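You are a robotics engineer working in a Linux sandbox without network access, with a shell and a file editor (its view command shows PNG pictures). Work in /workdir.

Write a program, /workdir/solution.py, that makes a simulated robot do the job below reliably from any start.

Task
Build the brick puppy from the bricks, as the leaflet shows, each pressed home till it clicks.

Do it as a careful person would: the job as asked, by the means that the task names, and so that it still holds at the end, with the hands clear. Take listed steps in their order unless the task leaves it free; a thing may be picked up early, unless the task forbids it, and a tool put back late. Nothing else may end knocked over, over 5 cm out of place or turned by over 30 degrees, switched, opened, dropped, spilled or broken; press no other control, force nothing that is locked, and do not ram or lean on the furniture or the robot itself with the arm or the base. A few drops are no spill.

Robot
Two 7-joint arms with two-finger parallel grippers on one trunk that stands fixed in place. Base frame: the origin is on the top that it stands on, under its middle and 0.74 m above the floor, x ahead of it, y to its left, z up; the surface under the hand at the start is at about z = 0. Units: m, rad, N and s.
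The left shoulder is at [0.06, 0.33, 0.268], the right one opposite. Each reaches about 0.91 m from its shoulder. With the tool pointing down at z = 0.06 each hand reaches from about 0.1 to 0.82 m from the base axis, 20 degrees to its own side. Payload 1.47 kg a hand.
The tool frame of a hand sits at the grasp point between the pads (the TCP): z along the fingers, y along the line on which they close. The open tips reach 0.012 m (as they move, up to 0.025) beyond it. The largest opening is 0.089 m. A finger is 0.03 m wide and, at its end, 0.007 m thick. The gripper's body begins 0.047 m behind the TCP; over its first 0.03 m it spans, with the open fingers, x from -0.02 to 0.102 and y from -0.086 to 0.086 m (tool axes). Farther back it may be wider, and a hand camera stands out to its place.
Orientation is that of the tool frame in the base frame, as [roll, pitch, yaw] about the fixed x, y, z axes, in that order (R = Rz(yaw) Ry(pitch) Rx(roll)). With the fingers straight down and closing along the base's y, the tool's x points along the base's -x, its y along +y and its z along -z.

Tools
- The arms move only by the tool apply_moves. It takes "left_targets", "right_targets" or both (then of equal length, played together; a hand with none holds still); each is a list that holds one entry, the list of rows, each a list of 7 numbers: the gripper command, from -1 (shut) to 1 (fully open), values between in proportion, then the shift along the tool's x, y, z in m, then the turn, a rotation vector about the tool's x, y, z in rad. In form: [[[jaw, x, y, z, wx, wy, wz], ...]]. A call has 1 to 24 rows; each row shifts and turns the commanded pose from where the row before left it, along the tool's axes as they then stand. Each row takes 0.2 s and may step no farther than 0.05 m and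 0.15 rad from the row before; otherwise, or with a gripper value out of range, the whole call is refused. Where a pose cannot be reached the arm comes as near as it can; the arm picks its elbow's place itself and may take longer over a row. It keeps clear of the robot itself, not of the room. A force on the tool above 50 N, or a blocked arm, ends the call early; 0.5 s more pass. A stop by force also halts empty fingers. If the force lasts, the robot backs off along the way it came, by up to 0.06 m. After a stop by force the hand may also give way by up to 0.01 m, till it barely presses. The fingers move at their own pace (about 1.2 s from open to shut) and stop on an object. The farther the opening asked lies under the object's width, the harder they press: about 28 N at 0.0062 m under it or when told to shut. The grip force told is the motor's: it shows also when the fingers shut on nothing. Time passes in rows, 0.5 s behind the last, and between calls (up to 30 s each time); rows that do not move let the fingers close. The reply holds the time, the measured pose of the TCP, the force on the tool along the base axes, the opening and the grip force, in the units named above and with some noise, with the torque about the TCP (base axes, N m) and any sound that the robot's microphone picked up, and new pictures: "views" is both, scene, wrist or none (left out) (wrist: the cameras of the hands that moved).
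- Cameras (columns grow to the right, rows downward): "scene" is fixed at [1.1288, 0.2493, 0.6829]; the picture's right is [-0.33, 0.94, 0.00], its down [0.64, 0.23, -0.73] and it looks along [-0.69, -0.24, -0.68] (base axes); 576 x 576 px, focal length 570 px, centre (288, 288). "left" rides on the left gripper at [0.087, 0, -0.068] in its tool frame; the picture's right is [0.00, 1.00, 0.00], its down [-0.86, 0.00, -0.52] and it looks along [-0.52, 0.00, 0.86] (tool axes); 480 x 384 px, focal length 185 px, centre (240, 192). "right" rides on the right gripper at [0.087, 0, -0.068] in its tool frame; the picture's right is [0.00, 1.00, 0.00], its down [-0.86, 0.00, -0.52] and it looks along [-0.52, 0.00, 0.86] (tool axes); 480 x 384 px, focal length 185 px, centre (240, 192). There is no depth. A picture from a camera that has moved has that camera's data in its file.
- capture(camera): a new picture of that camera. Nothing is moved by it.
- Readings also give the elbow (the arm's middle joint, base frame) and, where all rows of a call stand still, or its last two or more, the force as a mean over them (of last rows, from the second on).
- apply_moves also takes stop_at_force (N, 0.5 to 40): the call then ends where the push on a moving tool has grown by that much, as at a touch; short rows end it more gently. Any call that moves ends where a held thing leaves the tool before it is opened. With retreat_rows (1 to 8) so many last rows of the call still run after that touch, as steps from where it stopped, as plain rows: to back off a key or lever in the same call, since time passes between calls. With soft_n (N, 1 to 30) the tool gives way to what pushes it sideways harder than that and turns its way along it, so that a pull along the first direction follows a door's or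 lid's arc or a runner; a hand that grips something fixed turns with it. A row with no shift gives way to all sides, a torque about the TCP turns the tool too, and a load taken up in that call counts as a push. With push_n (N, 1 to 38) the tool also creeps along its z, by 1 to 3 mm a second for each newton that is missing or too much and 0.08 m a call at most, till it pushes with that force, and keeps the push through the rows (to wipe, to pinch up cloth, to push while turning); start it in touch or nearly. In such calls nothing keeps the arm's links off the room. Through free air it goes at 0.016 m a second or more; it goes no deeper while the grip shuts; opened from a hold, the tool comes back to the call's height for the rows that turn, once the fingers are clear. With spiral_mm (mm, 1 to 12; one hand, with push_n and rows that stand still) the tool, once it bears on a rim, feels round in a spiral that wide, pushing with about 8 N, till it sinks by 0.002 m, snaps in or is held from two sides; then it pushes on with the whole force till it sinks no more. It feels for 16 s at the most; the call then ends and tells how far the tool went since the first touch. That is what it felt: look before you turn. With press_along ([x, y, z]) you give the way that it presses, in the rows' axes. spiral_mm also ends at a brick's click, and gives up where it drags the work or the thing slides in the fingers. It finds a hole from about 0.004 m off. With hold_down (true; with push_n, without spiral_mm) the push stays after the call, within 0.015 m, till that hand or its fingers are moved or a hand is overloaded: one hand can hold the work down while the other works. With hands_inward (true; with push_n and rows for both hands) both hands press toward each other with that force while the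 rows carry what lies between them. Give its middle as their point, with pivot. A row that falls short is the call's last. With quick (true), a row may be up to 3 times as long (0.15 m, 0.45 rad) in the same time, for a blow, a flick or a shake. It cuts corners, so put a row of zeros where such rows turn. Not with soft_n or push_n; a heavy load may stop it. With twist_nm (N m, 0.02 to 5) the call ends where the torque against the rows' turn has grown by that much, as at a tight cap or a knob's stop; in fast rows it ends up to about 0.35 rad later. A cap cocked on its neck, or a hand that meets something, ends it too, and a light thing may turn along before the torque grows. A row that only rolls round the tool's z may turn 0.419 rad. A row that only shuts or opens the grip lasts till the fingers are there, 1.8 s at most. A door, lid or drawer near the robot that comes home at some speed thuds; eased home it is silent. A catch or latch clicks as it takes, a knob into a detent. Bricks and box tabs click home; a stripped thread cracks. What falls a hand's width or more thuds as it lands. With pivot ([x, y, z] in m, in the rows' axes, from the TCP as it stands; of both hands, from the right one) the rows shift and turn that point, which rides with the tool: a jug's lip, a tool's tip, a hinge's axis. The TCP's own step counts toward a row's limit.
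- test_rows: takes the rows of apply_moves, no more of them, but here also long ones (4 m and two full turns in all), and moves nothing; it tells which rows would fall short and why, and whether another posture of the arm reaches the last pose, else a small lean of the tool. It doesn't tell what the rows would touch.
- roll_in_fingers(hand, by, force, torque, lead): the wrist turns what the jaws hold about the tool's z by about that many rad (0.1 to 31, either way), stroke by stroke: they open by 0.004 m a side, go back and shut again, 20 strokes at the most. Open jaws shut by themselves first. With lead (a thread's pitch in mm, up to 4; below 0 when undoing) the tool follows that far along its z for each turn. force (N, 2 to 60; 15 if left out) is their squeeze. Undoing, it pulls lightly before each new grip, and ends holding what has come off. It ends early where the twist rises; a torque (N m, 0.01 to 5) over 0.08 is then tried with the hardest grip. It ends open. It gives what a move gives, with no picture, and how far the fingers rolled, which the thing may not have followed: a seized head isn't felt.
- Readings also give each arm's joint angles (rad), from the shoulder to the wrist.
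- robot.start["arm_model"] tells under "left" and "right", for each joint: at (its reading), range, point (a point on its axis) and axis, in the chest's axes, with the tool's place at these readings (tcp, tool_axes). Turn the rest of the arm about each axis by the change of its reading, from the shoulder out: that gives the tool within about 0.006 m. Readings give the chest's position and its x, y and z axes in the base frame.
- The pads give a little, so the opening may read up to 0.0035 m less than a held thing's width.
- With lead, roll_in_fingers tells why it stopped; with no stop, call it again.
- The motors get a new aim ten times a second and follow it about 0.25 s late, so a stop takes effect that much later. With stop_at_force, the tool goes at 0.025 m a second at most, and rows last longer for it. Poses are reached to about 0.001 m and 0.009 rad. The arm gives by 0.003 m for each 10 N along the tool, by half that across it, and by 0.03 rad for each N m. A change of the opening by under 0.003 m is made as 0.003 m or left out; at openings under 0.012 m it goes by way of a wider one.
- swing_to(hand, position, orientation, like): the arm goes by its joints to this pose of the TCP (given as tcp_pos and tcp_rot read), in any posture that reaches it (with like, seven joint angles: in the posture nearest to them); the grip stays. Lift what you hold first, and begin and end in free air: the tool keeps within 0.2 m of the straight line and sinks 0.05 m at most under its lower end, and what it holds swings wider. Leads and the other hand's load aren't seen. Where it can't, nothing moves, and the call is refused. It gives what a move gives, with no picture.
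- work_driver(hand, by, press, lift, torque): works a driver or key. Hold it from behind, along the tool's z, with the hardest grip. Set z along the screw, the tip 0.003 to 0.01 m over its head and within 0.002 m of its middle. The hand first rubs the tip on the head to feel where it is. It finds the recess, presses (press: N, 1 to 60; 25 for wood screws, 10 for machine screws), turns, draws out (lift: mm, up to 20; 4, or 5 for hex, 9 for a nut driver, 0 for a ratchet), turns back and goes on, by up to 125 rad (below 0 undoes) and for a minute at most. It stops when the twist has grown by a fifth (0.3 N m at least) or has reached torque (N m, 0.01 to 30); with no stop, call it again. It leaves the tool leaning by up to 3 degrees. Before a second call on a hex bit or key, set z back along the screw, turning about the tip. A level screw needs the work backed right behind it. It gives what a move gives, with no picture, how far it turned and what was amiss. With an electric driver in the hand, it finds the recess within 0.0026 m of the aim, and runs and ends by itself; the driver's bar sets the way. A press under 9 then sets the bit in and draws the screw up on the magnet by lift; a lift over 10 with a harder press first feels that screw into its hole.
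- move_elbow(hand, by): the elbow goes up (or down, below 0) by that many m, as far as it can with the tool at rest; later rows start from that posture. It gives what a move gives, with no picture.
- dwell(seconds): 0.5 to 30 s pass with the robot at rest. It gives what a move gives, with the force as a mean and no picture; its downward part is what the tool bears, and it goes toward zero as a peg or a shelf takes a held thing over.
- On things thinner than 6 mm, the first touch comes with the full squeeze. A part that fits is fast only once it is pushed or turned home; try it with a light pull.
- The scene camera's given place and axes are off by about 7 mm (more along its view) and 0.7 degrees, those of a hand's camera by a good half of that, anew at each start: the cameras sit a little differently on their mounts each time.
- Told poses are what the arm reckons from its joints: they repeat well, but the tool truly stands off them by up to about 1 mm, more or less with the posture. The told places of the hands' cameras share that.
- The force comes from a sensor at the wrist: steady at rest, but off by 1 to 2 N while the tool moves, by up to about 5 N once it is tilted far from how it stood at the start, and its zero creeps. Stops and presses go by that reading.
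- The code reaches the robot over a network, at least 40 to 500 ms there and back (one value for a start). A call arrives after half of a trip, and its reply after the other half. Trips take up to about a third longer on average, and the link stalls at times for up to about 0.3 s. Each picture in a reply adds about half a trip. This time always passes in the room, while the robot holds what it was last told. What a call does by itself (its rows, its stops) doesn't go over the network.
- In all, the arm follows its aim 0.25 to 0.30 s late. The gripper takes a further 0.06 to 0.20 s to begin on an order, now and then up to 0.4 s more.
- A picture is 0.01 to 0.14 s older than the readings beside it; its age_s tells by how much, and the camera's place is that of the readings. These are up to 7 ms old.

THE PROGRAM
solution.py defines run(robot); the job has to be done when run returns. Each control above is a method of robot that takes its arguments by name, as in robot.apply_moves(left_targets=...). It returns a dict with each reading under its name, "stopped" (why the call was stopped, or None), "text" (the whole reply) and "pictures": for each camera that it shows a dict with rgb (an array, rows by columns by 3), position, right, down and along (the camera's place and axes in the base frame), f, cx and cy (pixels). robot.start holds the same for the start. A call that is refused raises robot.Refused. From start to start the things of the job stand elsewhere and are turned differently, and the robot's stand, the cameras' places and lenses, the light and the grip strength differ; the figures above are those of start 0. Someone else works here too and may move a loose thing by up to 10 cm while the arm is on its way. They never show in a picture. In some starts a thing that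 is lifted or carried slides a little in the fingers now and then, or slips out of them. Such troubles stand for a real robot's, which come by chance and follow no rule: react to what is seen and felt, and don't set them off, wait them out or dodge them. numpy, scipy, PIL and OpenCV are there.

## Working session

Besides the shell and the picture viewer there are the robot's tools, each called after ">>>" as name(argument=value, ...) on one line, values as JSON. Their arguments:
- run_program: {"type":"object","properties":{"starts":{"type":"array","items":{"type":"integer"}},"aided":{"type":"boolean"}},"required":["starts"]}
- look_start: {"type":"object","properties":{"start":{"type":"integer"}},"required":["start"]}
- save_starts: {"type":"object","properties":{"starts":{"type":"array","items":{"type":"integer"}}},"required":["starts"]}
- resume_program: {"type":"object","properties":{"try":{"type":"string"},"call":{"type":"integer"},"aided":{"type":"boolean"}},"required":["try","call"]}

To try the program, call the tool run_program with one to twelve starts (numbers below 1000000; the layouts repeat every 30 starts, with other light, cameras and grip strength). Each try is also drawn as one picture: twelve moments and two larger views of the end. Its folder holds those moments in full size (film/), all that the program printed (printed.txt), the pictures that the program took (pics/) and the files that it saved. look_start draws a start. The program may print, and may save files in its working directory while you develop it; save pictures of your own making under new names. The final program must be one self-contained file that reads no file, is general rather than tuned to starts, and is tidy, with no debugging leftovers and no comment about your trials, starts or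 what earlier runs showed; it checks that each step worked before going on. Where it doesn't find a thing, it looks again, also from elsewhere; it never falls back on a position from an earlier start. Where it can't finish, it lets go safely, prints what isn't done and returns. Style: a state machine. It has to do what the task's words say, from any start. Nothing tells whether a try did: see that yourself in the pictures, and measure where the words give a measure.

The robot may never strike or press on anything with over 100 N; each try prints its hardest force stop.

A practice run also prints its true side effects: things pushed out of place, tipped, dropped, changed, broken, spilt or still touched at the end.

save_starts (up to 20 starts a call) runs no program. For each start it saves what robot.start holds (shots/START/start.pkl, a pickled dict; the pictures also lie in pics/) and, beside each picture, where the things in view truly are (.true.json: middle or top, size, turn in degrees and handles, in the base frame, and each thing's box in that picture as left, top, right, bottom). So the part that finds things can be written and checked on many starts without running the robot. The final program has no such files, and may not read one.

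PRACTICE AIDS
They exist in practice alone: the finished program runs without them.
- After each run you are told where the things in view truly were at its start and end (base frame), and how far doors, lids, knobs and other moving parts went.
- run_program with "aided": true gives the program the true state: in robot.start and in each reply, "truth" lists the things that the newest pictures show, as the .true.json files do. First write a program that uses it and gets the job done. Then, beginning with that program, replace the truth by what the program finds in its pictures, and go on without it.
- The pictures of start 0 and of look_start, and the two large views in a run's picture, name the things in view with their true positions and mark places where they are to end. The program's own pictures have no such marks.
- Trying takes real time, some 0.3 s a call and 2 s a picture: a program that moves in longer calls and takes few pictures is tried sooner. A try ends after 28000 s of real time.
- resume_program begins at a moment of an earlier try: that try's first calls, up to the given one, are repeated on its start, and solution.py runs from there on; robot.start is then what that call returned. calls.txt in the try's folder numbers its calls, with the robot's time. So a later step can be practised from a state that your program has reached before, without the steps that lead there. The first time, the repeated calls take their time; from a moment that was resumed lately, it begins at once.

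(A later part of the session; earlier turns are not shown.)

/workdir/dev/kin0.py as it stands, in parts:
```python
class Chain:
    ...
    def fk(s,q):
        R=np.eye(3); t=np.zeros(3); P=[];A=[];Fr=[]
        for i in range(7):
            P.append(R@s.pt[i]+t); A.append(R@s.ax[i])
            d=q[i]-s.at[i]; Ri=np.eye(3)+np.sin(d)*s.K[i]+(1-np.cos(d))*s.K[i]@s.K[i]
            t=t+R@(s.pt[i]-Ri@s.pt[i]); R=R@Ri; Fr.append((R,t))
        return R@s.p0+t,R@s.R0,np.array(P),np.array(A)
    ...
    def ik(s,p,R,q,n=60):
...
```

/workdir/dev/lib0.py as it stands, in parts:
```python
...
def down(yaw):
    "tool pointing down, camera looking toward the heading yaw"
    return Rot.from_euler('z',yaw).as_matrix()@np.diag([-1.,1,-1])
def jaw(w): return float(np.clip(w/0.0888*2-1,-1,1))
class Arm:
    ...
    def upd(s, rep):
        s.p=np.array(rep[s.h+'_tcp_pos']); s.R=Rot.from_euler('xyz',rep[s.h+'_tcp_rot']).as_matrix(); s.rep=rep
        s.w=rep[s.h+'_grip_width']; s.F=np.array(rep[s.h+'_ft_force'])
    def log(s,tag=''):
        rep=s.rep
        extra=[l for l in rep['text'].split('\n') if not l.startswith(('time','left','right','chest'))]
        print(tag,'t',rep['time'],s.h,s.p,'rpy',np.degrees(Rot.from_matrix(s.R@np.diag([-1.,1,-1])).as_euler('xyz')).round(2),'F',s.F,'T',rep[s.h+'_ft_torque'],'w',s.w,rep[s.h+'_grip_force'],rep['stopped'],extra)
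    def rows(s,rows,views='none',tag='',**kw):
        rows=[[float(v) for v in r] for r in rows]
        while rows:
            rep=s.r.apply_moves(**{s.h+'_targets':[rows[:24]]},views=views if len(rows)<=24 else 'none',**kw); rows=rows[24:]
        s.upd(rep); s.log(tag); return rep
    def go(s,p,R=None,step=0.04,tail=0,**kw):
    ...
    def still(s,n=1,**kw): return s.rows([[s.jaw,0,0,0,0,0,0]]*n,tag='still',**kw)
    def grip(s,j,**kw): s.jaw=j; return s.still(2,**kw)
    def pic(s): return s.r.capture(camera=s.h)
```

>>> run_program(starts=[8])

```text
start 8: the program ran to its end; ended at 64 s after 66 calls; force stops 0; side effects: none; picture: runs/005_start8/film.png
truly, at the start (base frame, m): green base plate middle [0.42, -0.023, 0.005], turned -9.0 degrees; white two-by-two brick middle [0.294, 0.154, 0.012], turned 102.0 degrees; white two-by-two brick middle [0.174, -0.35, 0.012], turned 179.0 degrees; orange two-by-two brick middle [0.433, -0.158, 0.012], turned 1.0 degrees; brown two-by-three brick middle [0.322, -0.177, 0.012], turned -73.0 degrees; brown two-by-three brick middle [0.269, -0.317, 0.012], turned -102.0 degrees; white two-by-two brick middle [0.519, 0.202, 0.012], turned -49.0 degrees; brown two-by-two brick middle [0.243, -0.165, 0.012], turned 131.0 degrees; brown two-by-two brick middle [0.104, 0.087, 0.012], turned -91.0 degrees; white two-by-two sloped brick middle [0.45, -0.285, 0.012], turned 70.0 degrees; red two-by-two building plate middle [0.191, 0.009, 0.005], turned 41.0 degrees; brown two-by-four brick middle [0.392, 0.11, 0.012], turned -115.0 degrees; black two-by-four brick middle [0.264, 0.044, 0.012], turned 27.0 degrees; beige two-by-two sloped brick middle [0.371, 0.197, 0.012], turned 165.0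 degrees; brown two-by-two building tile middle [0.312, 0.215, 0.003], turned 14.0 degrees; leaflet middle [0.654, -0.05, 0.133], turned -90.0 degrees
truly, at the end (base frame, m): green base plate middle [0.42, -0.023, 0.005], turned -9.0 degrees; white two-by-two brick middle [0.294, 0.154, 0.012], turned 102.0 degrees; white two-by-two brick middle [0.174, -0.35, 0.012], turned 179.0 degrees; orange two-by-two brick middle [0.433, -0.158, 0.012], turned 1.0 degrees; brown two-by-three brick middle [0.322, -0.177, 0.012], turned -73.0 degrees; white two-by-two brick middle [0.519, 0.202, 0.012], turned -49.0 degrees; brown two-by-two brick middle [0.243, -0.165, 0.012], turned 131.0 degrees; brown two-by-two brick middle [0.104, 0.087, 0.012], turned -91.0 degrees; white two-by-two sloped brick middle [0.45, -0.285, 0.012], turned 70.0 degrees; red two-by-two building plate middle [0.191, 0.009, 0.005], turned 41.0 degrees; brown two-by-four brick middle [0.392, 0.11, 0.012], turned -115.0 degrees; black two-by-four brick middle [0.264, 0.044, 0.012], turned 27.0 degrees; beige two-by-two sloped brick middle [0.371, 0.197, 0.012], turned 165.0 degrees; brown two-by-two building tile middle [0.312, 0.215, 0.003], turned 14.0 degrees; leaflet middle [0.654, -0.05, 0.133], turned -90.0 degrees
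ow 1, 2 (row 1: the arm would meet the robot's body; short by 0.032 m and 0.349 rad; no clear posture reaches the last pose from here; it does with the tool turned by [-0.367, 0.367, 0.0] rad about the base axes)
pole 0.07 3 test [0.07  0.    0.025] right hand would fall short: row 1, 2 (row 1: the arm would meet the robot's body; short by 0.012 m and 0.14 rad; no clear posture reaches the last pose from here)
pole 0.09 0 test [0.09  0.    0.025] every row is in reach
pole 0.09 1 test [0.09  0.    0.025] right hand would fall short: row 2 (row 2: the arm would meet the robot's body; short by 0.073 m and 0.0 rad; no clear posture reaches the last pose from here)
pole 0.09 2 test [0.09  0.    0.025] right hand would fall short: row 1, 2 (row 1: the arm would meet the robot's body; short by 0.016 m and 0.175 rad; no clear posture reaches the last pose from here; it does with the tool turned by [-0.367, 0.367, 0.0] rad about the base axes)
pole 0.09 3 test [0.09  0.    0.025] right hand would fall short: row 2 (row 2: the arm would meet the robot's body; short by 0.073 m and 0.0 rad; no clear posture reaches the last pose from here)
pole 0.11 0 test [0.11  0.    0.025] every row is in reach
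pole 0.11 1 test [0.11  0.    0.025] right hand would fall short: row 2 (row 2: the arm would meet the robot's body; short by 0.029 m and 0.0 rad; no clear posture reaches the last pose from here; it does with the tool turned by [0.0, 0.524, 0.0] rad about the base axes)
pole 0.11 2 test [0.11  0.    0.025] right hand would fall short: row 2 (row 2: the arm would meet the robot's body; short by 0.054 m and 0.0 rad; no clear posture reaches the last pose from here; it does with the tool turned by [-0.192, 0.192, 0.0] rad about the base axes)
pole 0.11 3 test [0.11  0.    0.025] right hand would fall short: row 2 (row 2: the arm would meet the robot's body; short by 0.029 m and 0.0 rad; no clear posture reaches the last pose from here; it does with the tool turned by [-0.367, 0.367, 0.0] rad about the base axes)
pole 0.13 0 test [0.13  0.    0.025] every row is in reach
pole 0.13 1 test [0.13  0.    0.025] every row is in reach
pole 0.13 2 test [0.13  0.    0.025] every row is in reach
pole 0.13 3 test [0.13  0.    0.025] every row is in reach
pole 0.15 0 test [0.15  0.    0.025] every row is in reach
pole 0.15 1 test [0.15  0.    0.025] every row is in reach
pole 0.15 2 test [0.15  0.    0.025] every row is in reach
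pole 0.15 3 test [0.15  0.    0.025] every row is in reach
```

```bash
cd /workdir; cut -c1-330 runs/005_start8/printed.txt | sed 's/right hand would fall short//; s/the arm would meet/meets/; s/no clear posture reaches the last pose from here/NOPOSTURE/; s/ rad about the base axes//; s/F \[.*w 0/w 0/' | head -60
```

```text
swing t 5.0 left [0.3    0.4502 0.3503] rpy [  0.09  -0.23 -85.86] w 0.0888 0.0 None []
   want [-0.4646 -0.7106  0.      2.2964 -0.      1.5558  1.1774] 0.0 got [-0.461, -0.71, -0.005, 2.295, 0.002, 1.557, 1.178]
swing t 10.4 right [ 0.3504 -0.2499  0.3499] rpy [  0.02  -0.   114.68] w 0.0888 0.0 None []
   want [ 0.2698 -0.5975  0.      2.228  -0.0001  1.5112  1.411 ] 0.0 got [0.239, -0.599, 0.021, 2.229, 0.012, 1.511, 1.395]
still t 13.4 right [ 0.3502 -0.2497  0.3499] rpy [  0.02   0.   114.8 ] w 0.0888 0.1 None []
     J [0.239, -0.599, 0.021, 2.229, 0.012, 1.511, 1.395]
go [ 0.35 -0.25  0.08] t 16.0 right [ 0.3496 -0.2502  0.0799] rpy [  0.03   0.   114.28] w 0.0888 0.0 None []
     J [0.209, -0.295, 0.066, 2.829, 0.035, 0.607, 1.391]
go [0.45 0.   0.08] t 18.3 right [0.4502 0.0003 0.0796] rpy [  0.21   0.11 114.63] w 0.0888 0.1 None []
     J [0.443, 0.354, 0.272, 2.056, -0.138, 0.754, 1.941]
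go [0.45 0.2  0.08] t 20.9 right [0.4502 0.2007 0.0815] rpy [ -0.38   0.11 171.81] w 0.0888 0.1 None []
     J [0.663, 0.843, 0.41, 1.293, -0.346, 1.068, 1.258]
go [ 0.2  -0.1   0.08] t 23.9 right [ 0.2005 -0.1014  0.0803] rpy [   0.09    0.29 -159.37] w 0.0888 0.2 None []
     J [0.55, -0.485, 0.56, 2.922, 0.398, 0.677, 0.38]
go [ 0.3  -0.33  0.08] t 27.2 right [ 0.3    -0.3301  0.0796] rpy [  0.15  -0.11 114.51] w 0.0888 0.0 None []
     J [-0.26, -0.581, 0.335, 3.016, 0.283, 0.703, 0.948]
go [ 0.45 -0.1   0.08] t 30.0 right [ 0.4495 -0.0992  0.0793] rpy [ 0.09  0.29 57.62] w 0.0888 0.1 None []
     J [-0.262, 0.262, 0.801, 2.281, -0.293, 0.703, 2.887]
go [ 0.45 -0.1   0.3 ] t 33.4 right [ 0.4496 -0.1005  0.3001] rpy [  0.02   0.29 143.27] w 0.0888 0.1 None []
     J [-0.339, -0.141, 0.82, 1.937, 0.101, 1.3, 1.089]
go [ 0.35 -0.25  0.35] t 35.4 right [ 0.3489 -0.2492  0.3501] rpy [ -0.09  -0.4  114.4 ] w 0.0888 0.1 None []
     J [-0.422, -0.7, 0.456, 2.218, 0.295, 1.573, 1.082]
go [ 0.32 -0.33  0.15] t 38.2 right [ 0.3201 -0.3315  0.15  ] rpy [  0.21  -0.23 180.  ] w 0.0888 0.2 None []
     J [-0.169, -0.675, 0.173, 2.848, 0.127, 0.967, -0.108]
0 0.11 0 test [ 0.17  -0.33   0.025] : row 1, 2 (row 1: joint 2, 4 at its end (1 is at the shoulder); short by 0.021 m and 0.0 rad; NOPOSTURE; it does with the tool turned by [0.0, 0.262, 0.0])
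0 0.11 1 test [ 0.17  -0.33   0.025] : row 1, 2 (row 1: meets the robot's body; short by 0.031 m and 0.628 rad; NOPOSTURE)
0 0.14 0 test [ 0.2   -0.33   0.025] : row 2 (row 2: joint 2, 4 at its end (1 is at the shoulder); short by 0.075 m and 0.0 rad; another posture of the arm reaches the last pose)
0 0.14 1 test [ 0.2   -0.33   0.025] : row 1, 2 (row 1: meets the robot's body; short by 0.02 m and 0.471 rad; NOPOSTURE; it does with the tool turned by [-0.367, 0.367, 0.0])
0 0.17 0 test [ 0.23  -0.33   0.025] : row 2 (row 2: joint 2, 4 at its end (1 is at the shoulder); short by 0.02 m and 0.0 rad; another posture of the arm reaches the last pose)
0 0.17 1 test [ 0.23  -0.33   0.025] : row 1, 2 (row 1: meets the robot's body; short by 0.007 m and 0.244 rad; NOPOSTURE; it does with the tool turned by [-0.192, 0.192, 0.0])
0 0.2 0 test [ 0.26  -0.33   0.025] every row is in reach
0 0.2 1 test [ 0.26  -0.33   0.025] every row is in reach
15 0.11 0 test [ 0.17  -0.33   0.025] every row is in reach
15 0.11 1 test [ 0.17  -0.33   0.025] : row 1, 2 (row 1: meets the robot's body; short by 0.014 m and 0.314 rad; NOPOSTURE; it does with the tool turned by [-0.367, 0.367, 0.087])
15 0.14 0 test [ 0.2   -0.33   0.025] every row is in reach
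15 0.14 1 test [ 0.2   -0.33   0.025] : row 2 (row 2: meets the robot's body; short by 0.045 m and 0.0 rad; NOPOSTURE; it does with the tool turned by [-0.175, 0.192, 0.052])
15 0.17 0 test [ 0.23  -0.33   0.025] every row is in reach
15 0.17 1 test [ 0.23  -0.33   0.025] every row is in reach
15 0.2 0 test [ 0.26  -0.33   0.025] every row is in reach
15 0.2 1 test [ 0.26  -0.33   0.025] every row is in reach
30 0.11 0 test [ 0.17  -0.33   0.025] every row is in reach
30 0.11 1 test [ 0.17  -0.33   0.025] : row 2 (row 2: meets the robot's body; short by 0.036 m and 0.0 rad; NOPOSTURE; it does with the tool turned by [-0.157, 0.192, 0.087])
30 0.14 0 test [ 0.2   -0.33   0.025] every row is in reach
30 0.14 1 test [ 0.2   -0.33   0.025] every row is in reach
30 0.17 0 test [ 0.23  -0.33   0.025] every row is in reach
30 0.17 1 test [ 0.23  -0.33   0.025] every row is in reach
30 0.2 0 test [ 0.26  -0.33   0.025] every row is in reach
30 0.2 1 test [ 0.26  -0.33   0.025] every row is in reach
45 0.11 0 test [ 0.17  -0.33   0.025] every row is in reach
45 0.11 1 test [ 0.17  -0.33   0.025] every row is in reach
45 0.14 0 test [ 0.2   -0.33   0.025] every row is in reach
45 0.14 1 test [ 0.2   -0.33   0.025] every row is in reach
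45 0.17 0 test [ 0.23  -0.33   0.025] every row is in reach
45 0.17 1 test [ 0.23  -0.33   0.025] every row is in reach
45 0.2 0 test [ 0.26  -0.33   0.025] every row is in reach
45 0.2 1 test [ 0.26  -0.33   0.025] every row is in reach
go [ 0.25 -0.1   0.15] t 54.2 right [ 0.2496 -0.0986  0.1505] rpy [   0.21    0.   -128.32] w 0.0888 0.0 None []
     J [0.38, -0.559, 0.508, 2.731, 0.321, 0.935, -0.276]
pole 0.07 0 test [0.07  0.    0.025] : row 2 (row 2: meets the robot's body; short by 0.008 m and 0.0 rad; NOPOSTURE; it does with the tool turned by [-0.192, 0.192, 0.0])
pole 0.07 1 test [0.07  0.    0.025] : row 1, 2 (row 1: meets the robot's body; short by 0.018 m and 0.052 rad; NOPOSTURE)
```

```bash
cd /workdir; cat > /tmp/w.py <<'E'
import numpy as np, cv2, pickle
out=[]
for i in [12,15,16,22]:
    s=pickle.load(open(f'shots/{i}/start.pkl','rb')); c=s['pictures']['scene']
    im=cv2.resize(c['rgb'],None,fx=1.5,fy=1.5,interpolation=cv2.INTER_CUBIC)
    out.append(im)
cv2.imwrite('v/m.png',np.vstack([np.hstack(out[:2]),np.hstack(out[2:])])[...,::-1])
E
python3 /tmp/w.py
```

```text
(no output)
```

View /workdir/v/m.png

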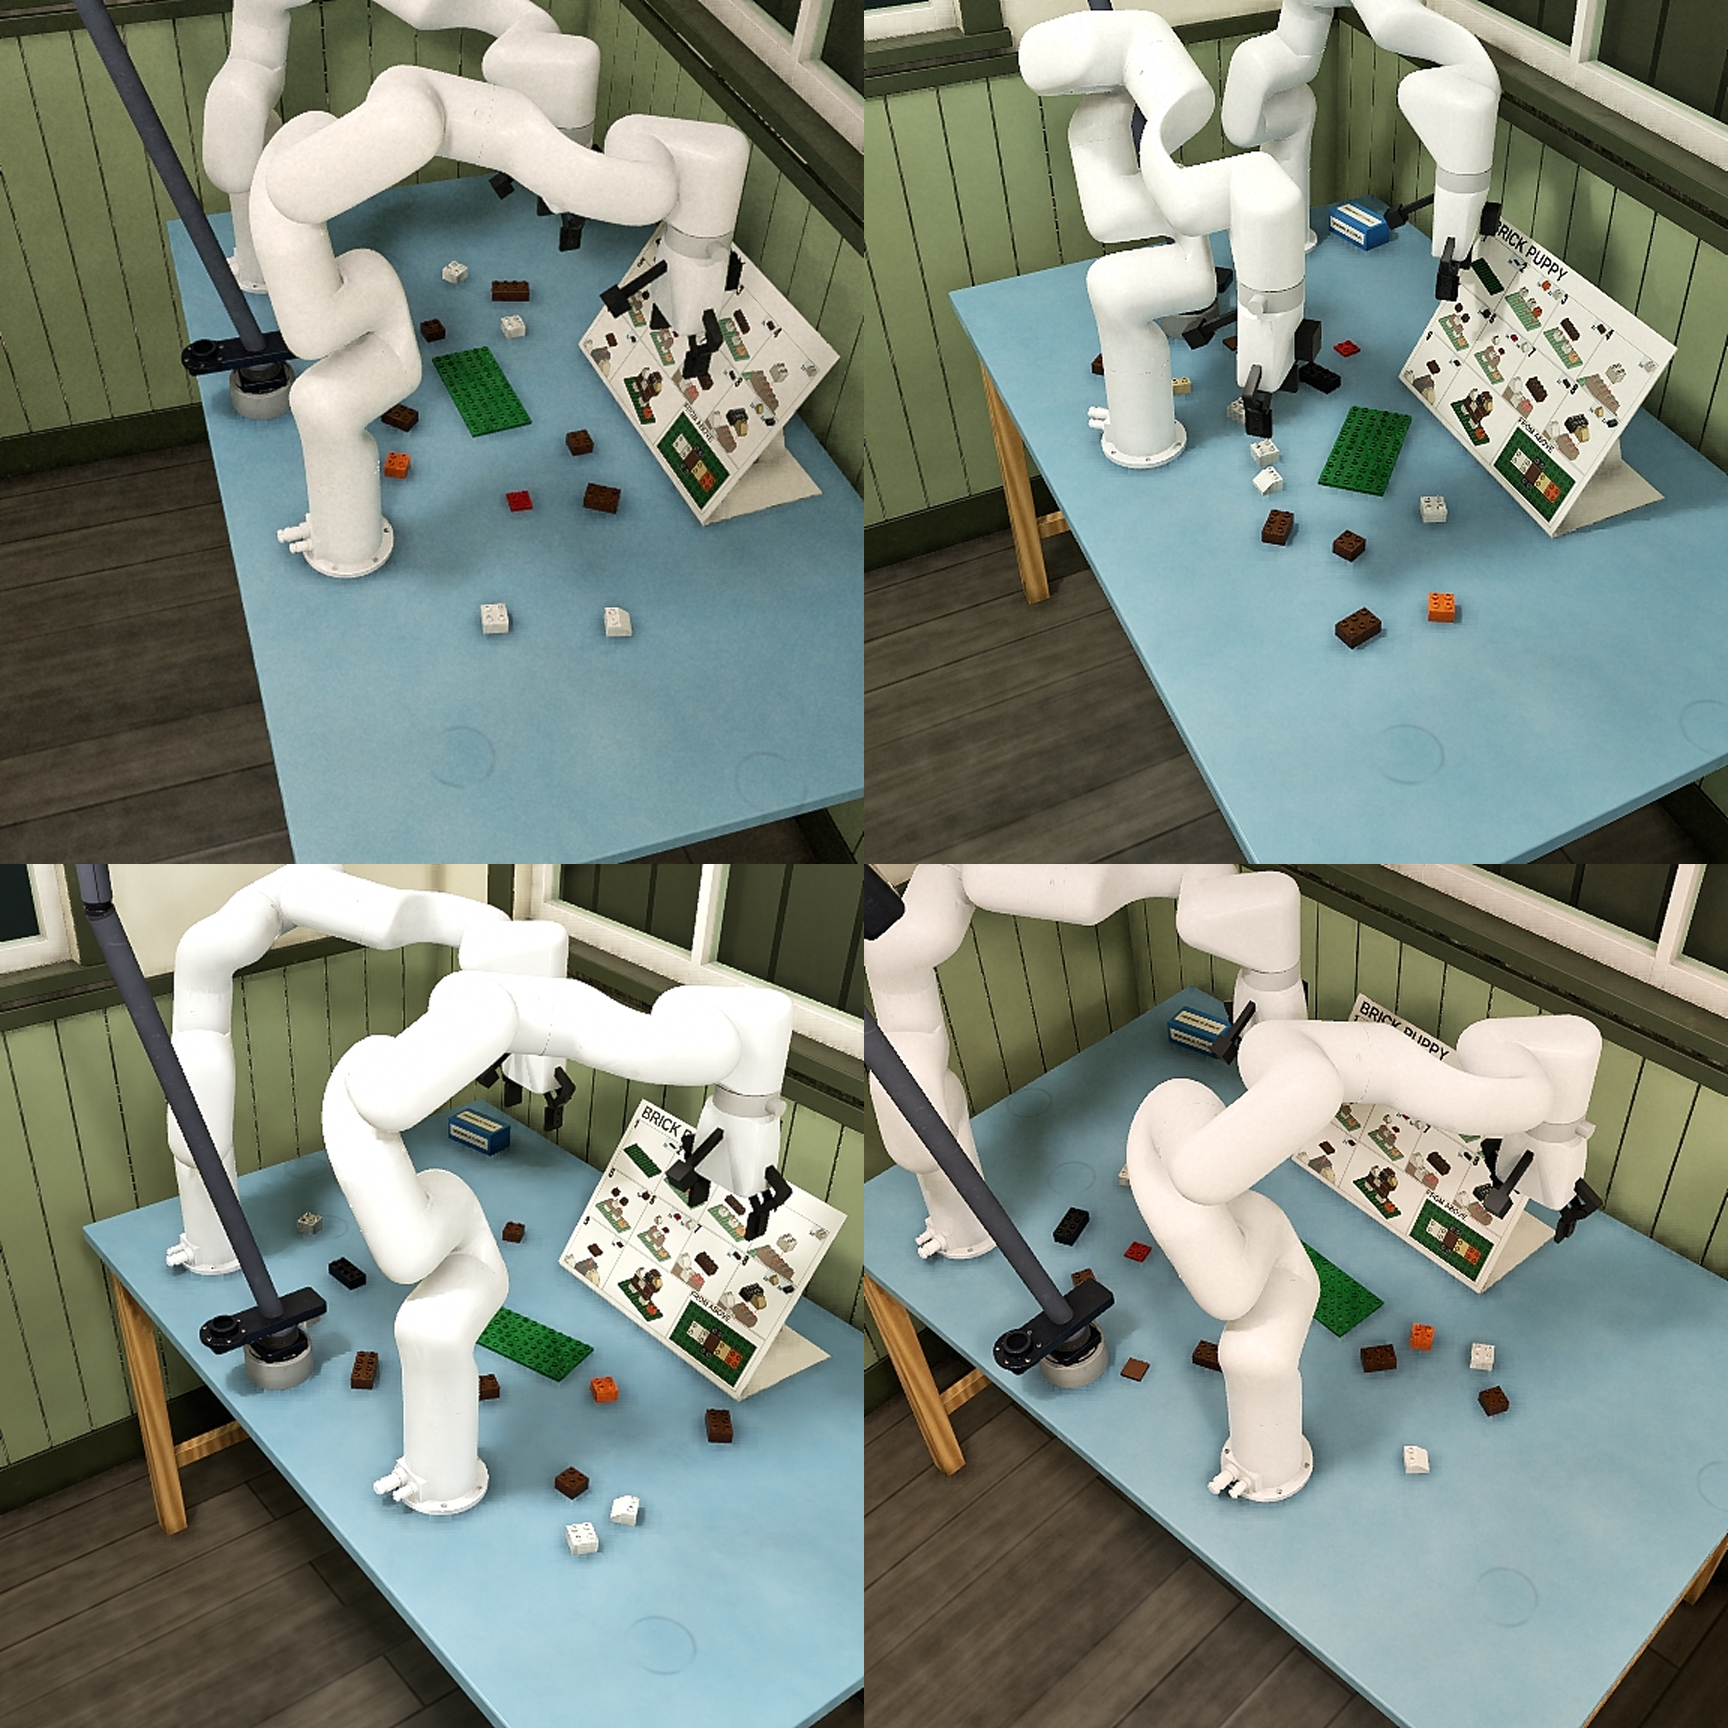

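```bash
cd /workdir; cat > /tmp/w.py <<'E'
import numpy as np, cv2, pickle
np.set_printoptions(precision=3,suppress=True)
def bp(i,uv,z):
    c=pickle.load(open(f'shots/{i}/start.pkl','rb'))['pictures']['scene']
    d=c['along']+c['right']*(uv[0]/1.5-288)/c['f']+c['down']*(uv[1]/1.5-288)/c['f']
    return (c['position']+d*(z-c['position'][2])/d[2])[:2]
print('16 wall',bp(16,(0,651),-.74),bp(16,(135,614),-.74),'corner',bp(16,(85,361),0),bp(16,(497,229),0),bp(16,(510,863),0),'back',bp(16,(860,480),0))
print('12 wall',bp(12,(0,480),-.74),bp(12,(205,448),-.74),'corner',bp(12,(167,220),0),'backwall',bp(12,(795,825),-.74),bp(12,(830,864),-.74),'right',bp(12,(600,858),0),bp(12,(864,795),0),'back',bp(12,(860,485),0))
print('15 wall',bp(15,(0,580),-.74),bp(15,(140,535),-.74),'corner',bp(15,(86,291),0),bp(15,(508,195),0),'backwall',bp(15,(790,812),-.74),bp(15,(850,864),-.74),'back',bp(15,(860,495),0))
def tri(obs):
    A=np.zeros((3,3));b=np.zeros(3)
    for i,uv in obs:
        c=pickle.load(open(f'shots/{i}/start.pkl','rb'))['pictures']['scene']
        d=c['along']+c['right']*(uv[0]/1.5-288)/c['f']+c['down']*(uv[1]/1.5-288)/c['f']; d/=np.linalg.norm(d)
        M=np.eye(3)-np.outer(d,d);A+=M;b+=M@c['position']
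    return np.linalg.solve(A,b)
print('ring',tri([(12,(205,349)),(16,(223,1326-864)),(22,(1017-864,1342-864))]))
print('polefoot',tri([(12,(252,343)),(16,(272,1312-864)),(22,(1063-864,1313-864))]))
print('bracket front',tri([(16,(326,1300-864)),(22,(1114-864,1300-864))]))
E
python3 /tmp/w.py
cat dev/lib0.py dev/kin0.py - > /tmp/t.py <<'E'
import cv2
# spheres at the zero configuration, relative to the shoulder: link index, x,y,z,r
SP=[(0,0,0,-.06,.052),(0,0,.045,0,.056),(1,0,-.045,0,.056),(1,0,-.045,.06,.05),(1,0,-.01,.12,.05),(1,0,0,.18,.048),
(2,0.005,0,.23,.048),(2,.0525,-.035,.293,.052),(3,.0525,.04,.293,.052),(3,.02,.035,.34,.046),(3,-.025,.01,.40,.046),(3,-.025,0,.46,.044),
(4,-.025,0,.52,.044),(4,-.025,.04,.58,.042),(4,-.025,.05,.6355,.042),(5,-.03,-.005,.6355,.045),(5,-.101,0,.635,.045),(5,-.101,0,.69,.043)]
TS=[(0,0,-.145,.043),(0,0,-.11,.045),(0,.02,-.07,.035),(0,-.02,-.07,.035),(.087,0,-.068,.022),(.06,0,-.09,.015),(-.05,0,-.095,.03)]
out=[]
for i in [12,15,16,22]:
    s=pickle.load(open(f'shots/{i}/start.pkl','rb')); c=s['pictures']['scene']
    im=cv2.resize(c['rgb'],None,fx=1.5,fy=1.5,interpolation=cv2.INTER_CUBIC)
    def dr(p,r):
        d=p-c['position'];z=d@c['along']
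        cv2.circle(im,(int((d@c['right']/z*c['f']+288)*1.5),int((d@c['down']/z*c['f']+288)*1.5)),int(r/z*c['f']*1.5),(255,0,0),1)
    for h in ('left','right'):
        C=Chain(s,h); p,R0,P,A=C.fk(np.zeros(7)); q=np.array(s[h+'_joint angles'])
        Rs=[];R=np.eye(3);t=np.zeros(3)
        for k in range(7):
            Ri=Rot.from_rotvec(A[k]*q[k]).as_matrix(); t=t+R@(P[k]-Ri@P[k]);R=R@Ri;Rs.append((R,t))
        for k,x,y,z,r in SP: dr(Rs[k][0]@(P[0]+[x,y,z])+Rs[k][1],r)
        p,R,_,_=C.fk(q)
        for x,y,z,r in TS: dr(p+R@[x,y,z],r)
    for z in np.arange(0.1,0.9,0.06): dr(np.array([0,0,z]),0.018)
    out.append(im)
cv2.imwrite('v/m.png',np.vstack([np.hstack(out[:2]),np.hstack(out[2:])])[...,::-1])
E
python3 /tmp/t.py
```

```text
16 wall [-0.334  0.694] [-0.057  0.634] corner [-0.091  0.498] [0.796 0.491] [-0.091 -0.693] back [ 0.739 -0.48 ]
12 wall [-0.54  0.81] [-0.058  0.787] corner [-0.06   0.624] backwall [ 0.823 -0.516] [ 0.845 -0.601] right [ 0.242 -0.831] [ 0.562 -0.843] back [ 0.831 -0.392]
15 wall [-0.747 -0.106] [-0.529  0.116] corner [-0.429 -0.036] [0.185 0.56 ] backwall [ 0.929 -0.183] [ 1.035 -0.258] back [ 0.894 -0.197]
ring [-0.068  0.036  0.083]
polefoot [0.004 0.024 0.088]
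bracket front [ 0.071 -0.013  0.073]
```

View /workdir/v/m.png

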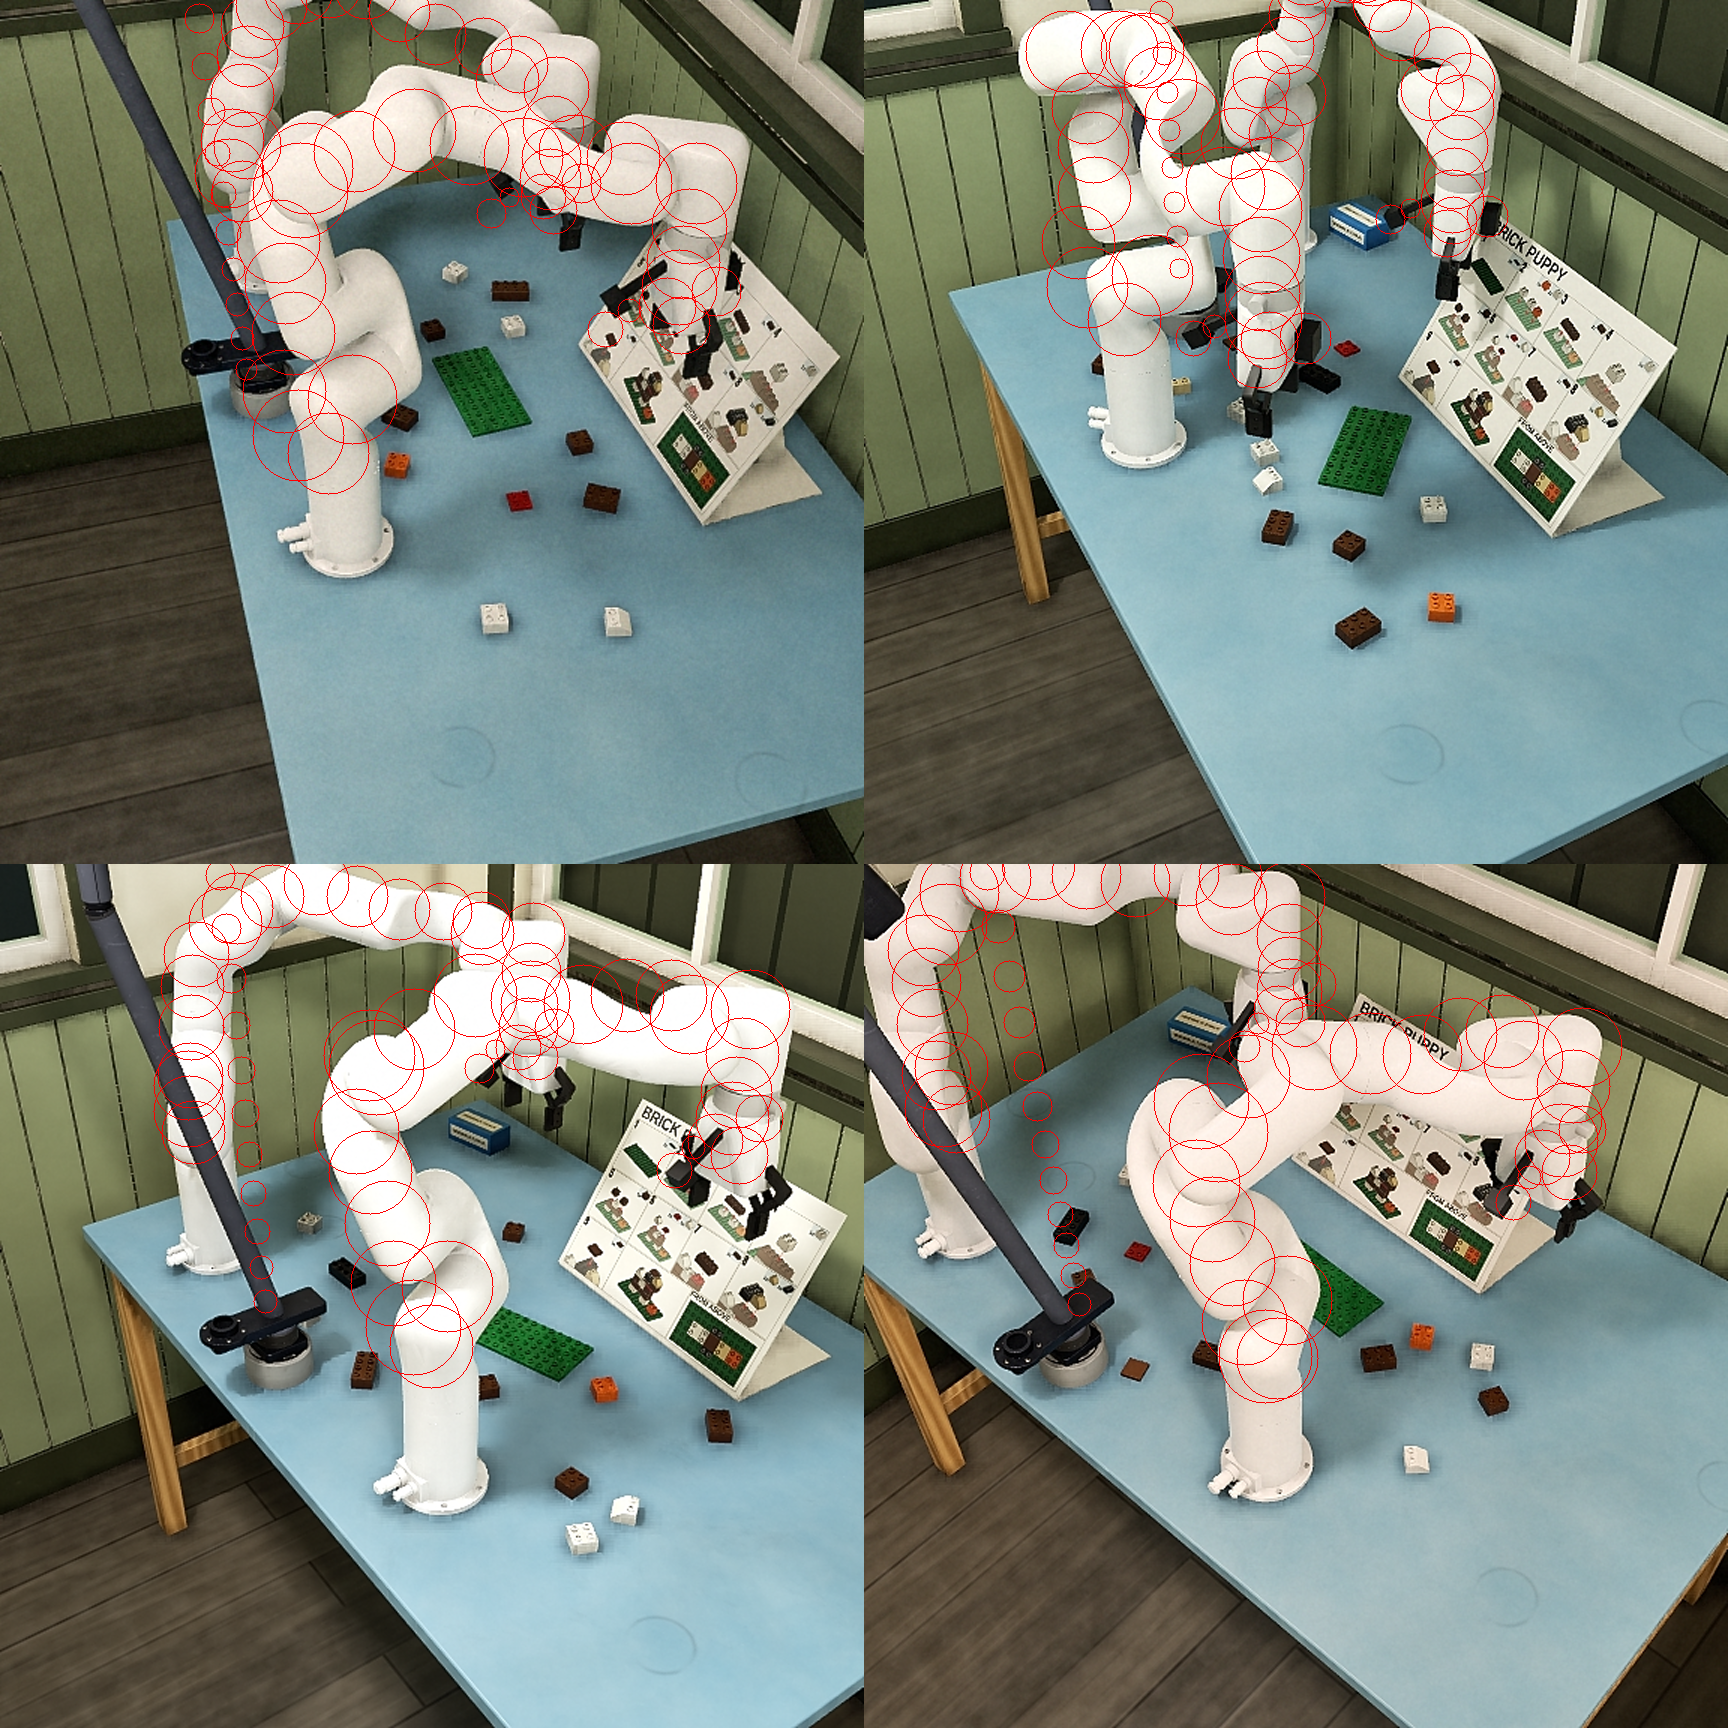

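```bash
cd /workdir; python3 - <<'E'
import re
s=open('dev/lib0.py').read()
s=s.replace("rep['stopped'],extra)","(rep['stopped'] or '')[:60],[e[:250] for e in extra if e!=rep['stopped']])")
s+='''
    def fine(s,p,R,n=4):
        for i in range(n):
            s.go(p,R)
            if np.linalg.norm(s.p[:2]-p[:2])<0.0003 and abs(s.p[2]-p[2])<0.001: break
def swing(A,C,p,R,seed=None):
    b=np.array([0.06,0.33 if A.h=='left' else -0.33]); az=np.arctan2(*(np.array(p[:2])-b)[::-1])*(-1 if A.h=='left' else 1)
    q,e=C.ik(np.array(p),R,[az,0,0,2,0,1,0] if seed is None else seed)
    rep=A.r.swing_to(hand=A.h,position=[float(v) for v in p],orientation=[float(v) for v in Rot.from_matrix(R).as_euler('xyz')],like=[float(v) for v in q])
    A.upd(rep); A.log('swing')
'''
open('dev/lib0.py','w').write(s)
E
cat dev/lib0.py dev/kin0.py - > solution.py <<'E'
def run(robot):
    L=Arm(robot,'left'); R=Arm(robot,'right'); CL=Chain(robot.start,'left'); CR=Chain(robot.start,'right')
    # left camera looks level toward -y
    z=np.array([0,-np.cos(np.radians(31)),-np.sin(np.radians(31))]); y=np.array([1.,0,0]); x=np.cross(y,z)
    S=np.column_stack([x,y,z]) 
    if S[2,0]>0: S=np.column_stack([-x,-y,z])
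    swing(L,CL,[0.35,0.10,0.25],S)
    swing(R,CR,[0.35,-0.05,0.15],down(np.pi/2+np.pi))  if False else None
    swing(R,CR,[0.35,-0.08,0.15],down(np.pi/2))
    for w in (0.0888,0.05,0.032,0.0):
        R.grip(jaw(w)); L.pic()
    R.grip(jaw(0.055)); R.go([0.35,-0.08,0.15],down(np.pi)); L.pic()
    swing(L,CL,[0.3,0.45,0.35],down(-1.5))
    R.go([0.433,-0.158,0.10],down(np.radians(181)))
    R.fine(np.array([0.433,-0.158,0.05]),down(np.radians(181)))
    R.go([0.433,-0.158,0.031],down(np.radians(181)))
    R.grip(-1)
    R.go([0.433,-0.158,0.07],down(np.radians(181)))
    a=np.radians(-9); u=np.array([np.cos(a),np.sin(a),0]); v=np.array([-u[1],u[0],0]); t=np.array([0.42,-0.023,0])-0.048*u
    R.go(t+[0,0,0.07],down(a+np.pi),views='wrist')
    for du,dv in [(0,0),(1,0),(-1,0),(2,0),(-2,0),(3,0),(-3,0),(0,1),(0,-1),(0,2),(0,-2),(0,3),(0,-3),(0,0)]:
        g=t+(u*du+v*dv)/1000
        R.go(g+[0,0,0.046],down(a+np.pi)); R.fine(g+[0,0,0.044],down(a+np.pi),3)
        R.rows([[-1,0,0,0.001,0,0,0]]*8,stop_at_force=3)
        p1=R.p.copy()
        R.still(5,push_n=5)
        print('RES',du,dv,'touch',((p1-t)@u*1000).round(1),((p1-t)@v*1000).round(1),p1[2],'push',((R.p-t)@u*1000).round(1),((R.p-t)@v*1000).round(1),R.p[2],'F',(R.F@u).round(1),(R.F@v).round(1),R.F[2])
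        R.rows([[-1,0,0,-0.008,0,0,0]])
    R.pic()
E
```

```text
(no output)
```

>>> run_program(starts=[8], aided=true)

```text
start 8: the program ran to its end; ended at 169 s after 113 calls; force stops 0; side effects: brick puppy is still touched; picture: runs/006_start8/film.png
truly, at the start (base frame, m): green base plate middle [0.42, -0.023, 0.005], turned -9.0 degrees; white two-by-two brick middle [0.294, 0.154, 0.012], turned 102.0 degrees; white two-by-two brick middle [0.174, -0.35, 0.012], turned 179.0 degrees; orange two-by-two brick middle [0.433, -0.158, 0.012], turned 1.0 degrees; brown two-by-three brick middle [0.322, -0.177, 0.012], turned -73.0 degrees; brown two-by-three brick middle [0.269, -0.317, 0.012], turned -102.0 degrees; white two-by-two brick middle [0.519, 0.202, 0.012], turned -49.0 degrees; brown two-by-two brick middle [0.243, -0.165, 0.012], turned 131.0 degrees; brown two-by-two brick middle [0.104, 0.087, 0.012], turned -91.0 degrees; white two-by-two sloped brick middle [0.45, -0.285, 0.012], turned 70.0 degrees; red two-by-two building plate middle [0.191, 0.009, 0.005], turned 41.0 degrees; brown two-by-four brick middle [0.392, 0.11, 0.012], turned -115.0 degrees; black two-by-four brick middle [0.264, 0.044, 0.012], turned 27.0 degrees; beige two-by-two sloped brick middle [0.371, 0.197, 0.012], turned 165.0 degrees; brown two-by-two building tile middle [0.312, 0.215, 0.003], turned 14.0 degrees; leaflet middle [0.654, -0.05, 0.133], turned -90.0 degrees
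truly, at the end (base frame, m): green base plate middle [0.424, -0.016, 0.005], turned -9.0 degrees; white two-by-two brick middle [0.294, 0.154, 0.012], turned 102.0 degrees; white two-by-two brick middle [0.174, -0.35, 0.012], turned 179.0 degrees; orange two-by-two brick middle [0.372, -0.015, 0.028], turned -9.0 degrees; brown two-by-three brick middle [0.322, -0.177, 0.012], turned -73.0 degrees; brown two-by-three brick middle [0.269, -0.317, 0.012], turned -102.0 degrees; white two-by-two brick middle [0.519, 0.202, 0.012], turned -49.0 degrees; brown two-by-two brick middle [0.243, -0.165, 0.012], turned 131.0 degrees; brown two-by-two brick middle [0.104, 0.087, 0.012], turned -91.0 degrees; white two-by-two sloped brick middle [0.45, -0.285, 0.012], turned 70.0 degrees; red two-by-two building plate middle [0.191, 0.009, 0.005], turned 41.0 degrees; brown two-by-four brick middle [0.392, 0.11, 0.012], turned -115.0 degrees; black two-by-four brick middle [0.264, 0.044, 0.012], turned 27.0 degrees; beige two-by-two sloped brick middle [0.371, 0.197, 0.012], turned 165.0 degrees; brown two-by-two building tile middle [0.312, 0.215, 0.003], turned 14.0 degrees; leaflet middle [0.654, -0.05, 0.133], turned -90.0 degrees
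 0.2 -0.2  0.7] T [0.03, 0.04, 0.0] w 0.0316 26.6 stopped in row 4 (right hand): the force on the tool changed []
still t 149.1 right [ 0.3735 -0.0115  0.0417] rpy [  0.02   0.29 171.18] F [-0.1 -0.1  4. ] T [0.03, 0.06, 0.01] w 0.0316 26.6  []
RES 0 3 touch -0.2 3.3 0.0418 push 0.3 4.1 0.0417 F -0.1 -0.1 4.0
 t 150.3 right [ 0.3731 -0.0121  0.0473] rpy [  0.09   0.29 171.18] F [ 0.3 -0.2  0. ] T [0.03, 0.04, 0.01] w 0.0316 26.9  []
go [ 0.3721 -0.0185  0.046 ] t 151.4 right [ 0.3722 -0.0183  0.0462] rpy [ -0.09  -0.17 170.72] F [0.2 0.  0. ] T [0.0, 0.04, 0.0] w 0.0316 26.7  []
go [ 0.3721 -0.0185  0.044 ] t 152.6 right [ 0.372  -0.0189  0.0438] rpy [  0.02  -0.23 171.23] F [0.2 0.  0.1] T [0.0, 0.04, 0.0] w 0.0316 27.3  []
go [ 0.3721 -0.0185  0.044 ] t 153.8 right [ 0.372  -0.0186  0.0439] rpy [  0.09   0.29 170.72] F [ 0.4 -0.1  0.2] T [0.01, 0.07, 0.0] w 0.0316 27.0  []
 t 155.7 right [ 0.3722 -0.0183  0.0416] rpy [  0.09   0.29 170.72] F [0.1 0.  0.6] T [0.0, 0.05, 0.0] w 0.0316 27.0 stopped in row 5 (right hand): the force on the tool changed []
still t 157.6 right [ 0.3727 -0.0179  0.0416] rpy [  0.09   0.29 170.72] F [-0.2  0.2  4.2] T [-0.05, 0.11, -0.01] w 0.0316 26.5  []
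RES 0 -3 touch 0.1 -2.8 0.0416 push 0.5 -2.4 0.0416 F -0.2 0.2 4.2
 t 158.8 right [ 0.3722 -0.0186  0.047 ] rpy [  0.09   0.29 170.72] F [0.1 0.  0.1] T [0.0, 0.03, 0.0] w 0.0316 27.3  []
go [ 0.3726 -0.0155  0.046 ] t 159.9 right [ 0.3726 -0.0152  0.0459] rpy [  0.03  -0.17 171.23] F [0.4 0.2 0.1] T [-0.04, 0.07, 0.01] w 0.0316 27.0  []
go [ 0.3726 -0.0155  0.044 ] t 161.1 right [ 0.3726 -0.0152  0.0451] rpy [  0.03  -0.17 171.23] F [0.3 0.1 0.4] T [-0.02, 0.05, 0.01] w 0.0316 26.7  []
go [ 0.3726 -0.0155  0.044 ] t 162.3 right [ 0.3727 -0.0158  0.0438] rpy [ -0.32   0.52 170.72] F [ 0.9 -0.1 -0.1] T [0.02, 0.14, 0.0] w 0.0316 26.6  []
go [ 0.3726 -0.0155  0.044 ] t 163.4 right [ 0.3722 -0.0155  0.0436] rpy [ -0.09  -0.23 171.18] F [0.3 0.  0.2] T [0.01, 0.05, 0.0] w 0.0316 27.1  []
 t 165.4 right [ 0.3723 -0.0151  0.0419] rpy [ -0.02  -0.23 171.18] F [0.4 0.1 0.7] T [-0.01, 0.05, 0.0] w 0.0316 27.5 stopped in row 5 (right hand): the force on the tool changed []
still t 167.3 right [ 0.3727 -0.0147  0.0418] rpy [ -0.09   0.   171.23] F [-0.2  0.1  4.4] T [-0.07, 0.03, 0.0] w 0.0316 26.9  []
RES 0 0 touch -0.3 0.3 0.0419 push -0.0 0.8 0.0418 F -0.2 0.1 4.4
 t 168.5 right [ 0.3719 -0.0155  0.0474] rpy [ -0.02  -0.23 171.18] F [0.3 0.1 0.4] T [-0.02, 0.05, 0.0] w 0.0316 27.2  []
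```

```bash
cd /workdir; grep RES runs/006_start8/printed.txt; python3 - <<'E'
import sys; sys.path.insert(0,'dev')
import glob,json,cv2,numpy as np
fs=sorted(glob.glob('runs/006_start8/pics/*left.png'))[1:]
out=[]
for f in fs:
    c=json.load(open(f.replace('.png','.json'))); im=cv2.imread(f)
    # rectify onto the plane y=-0.08 through the right TCP
    U,V=np.meshgrid(np.linspace(-0.12,0.12,600),np.linspace(0.2,-0.04,600))
    P=np.dstack([0.35+U,-0.08+0*U,0.15+V])-np.array(c['position'])
    z=P@c['along']; x=P@c['right']/z*c['f']+c['cx']-.5; y=P@c['down']/z*c['f']+c['cy']-.5
    o=cv2.remap(im,x.astype('f4'),y.astype('f4'),cv2.INTER_CUBIC)
    o=(255*(o/255.)**0.6).astype('u1')
    for k in range(0,600,50):
        cv2.line(o,(k,0),(k,600),(0,0,255) if k==300 else (0,200,255),1);cv2.line(o,(0,k),(600,k),(0,0,255) if k==500 else (0,200,255),1)
    out.append(o)
print(len(out),c)
cv2.imwrite('v/m.png',np.hstack([out[0],out[2],out[4]]))
E
```

```text
RES 0 0 touch 0.1 -0.2 0.0408 push 0.6 0.4 0.0406 F -0.8 -1.3 4.7
RES 1 0 touch 1.3 -0.2 0.0409 push 1.5 0.1 0.0408 F 1.4 -0.5 3.3
RES -1 0 touch -1.1 -0.8 0.0418 push -0.6 0.3 0.0416 F -0.2 0.2 3.8
RES 2 0 touch 1.5 0.6 0.0418 push 2.1 1.3 0.0417 F -0.3 -0.0 4.0
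RES -2 0 touch -1.7 0.3 0.0416 push -1.2 0.9 0.0415 F -0.4 0.1 3.9
RES 3 0 touch 3.2 -0.0 0.0417 push 3.2 0.5 0.0417 F -0.1 0.2 4.0
RES -3 0 touch -2.2 -0.2 0.0418 push -1.7 0.5 0.0419 F -0.2 -0.1 4.0
RES 0 1 touch 0.5 1.3 0.0418 push 1.0 1.7 0.0417 F -0.1 -0.0 4.0
RES 0 -1 touch -0.2 -0.8 0.0418 push 0.3 -0.3 0.0418 F 0.0 -0.1 4.0
RES 0 2 touch 0.4 2.2 0.0418 push 0.7 2.7 0.0418 F 0.0 -0.2 4.1
RES 0 -2 touch 0.1 -1.7 0.0417 push 0.4 -1.2 0.0417 F -0.2 -0.0 4.2
RES 0 3 touch -0.2 3.3 0.0418 push 0.3 4.1 0.0417 F -0.1 -0.1 4.0
RES 0 -3 touch 0.1 -2.8 0.0416 push 0.5 -2.4 0.0416 F -0.2 0.2 4.2
RES 0 0 touch -0.3 0.3 0.0419 push -0.0 0.8 0.0418 F -0.2 0.1 4.4
5 {'position': [0.3497, 0.2027, 0.2106], 'right': [1.0, 0.0019, -0.0021], 'down': [0.0021, 0.0001, 1.0], 'along': [0.0019, -1.0, 0.0001], 'f': 185.1, 'cx': 240.0, 'cy': 192.0, 'age_s': 0.076}
```

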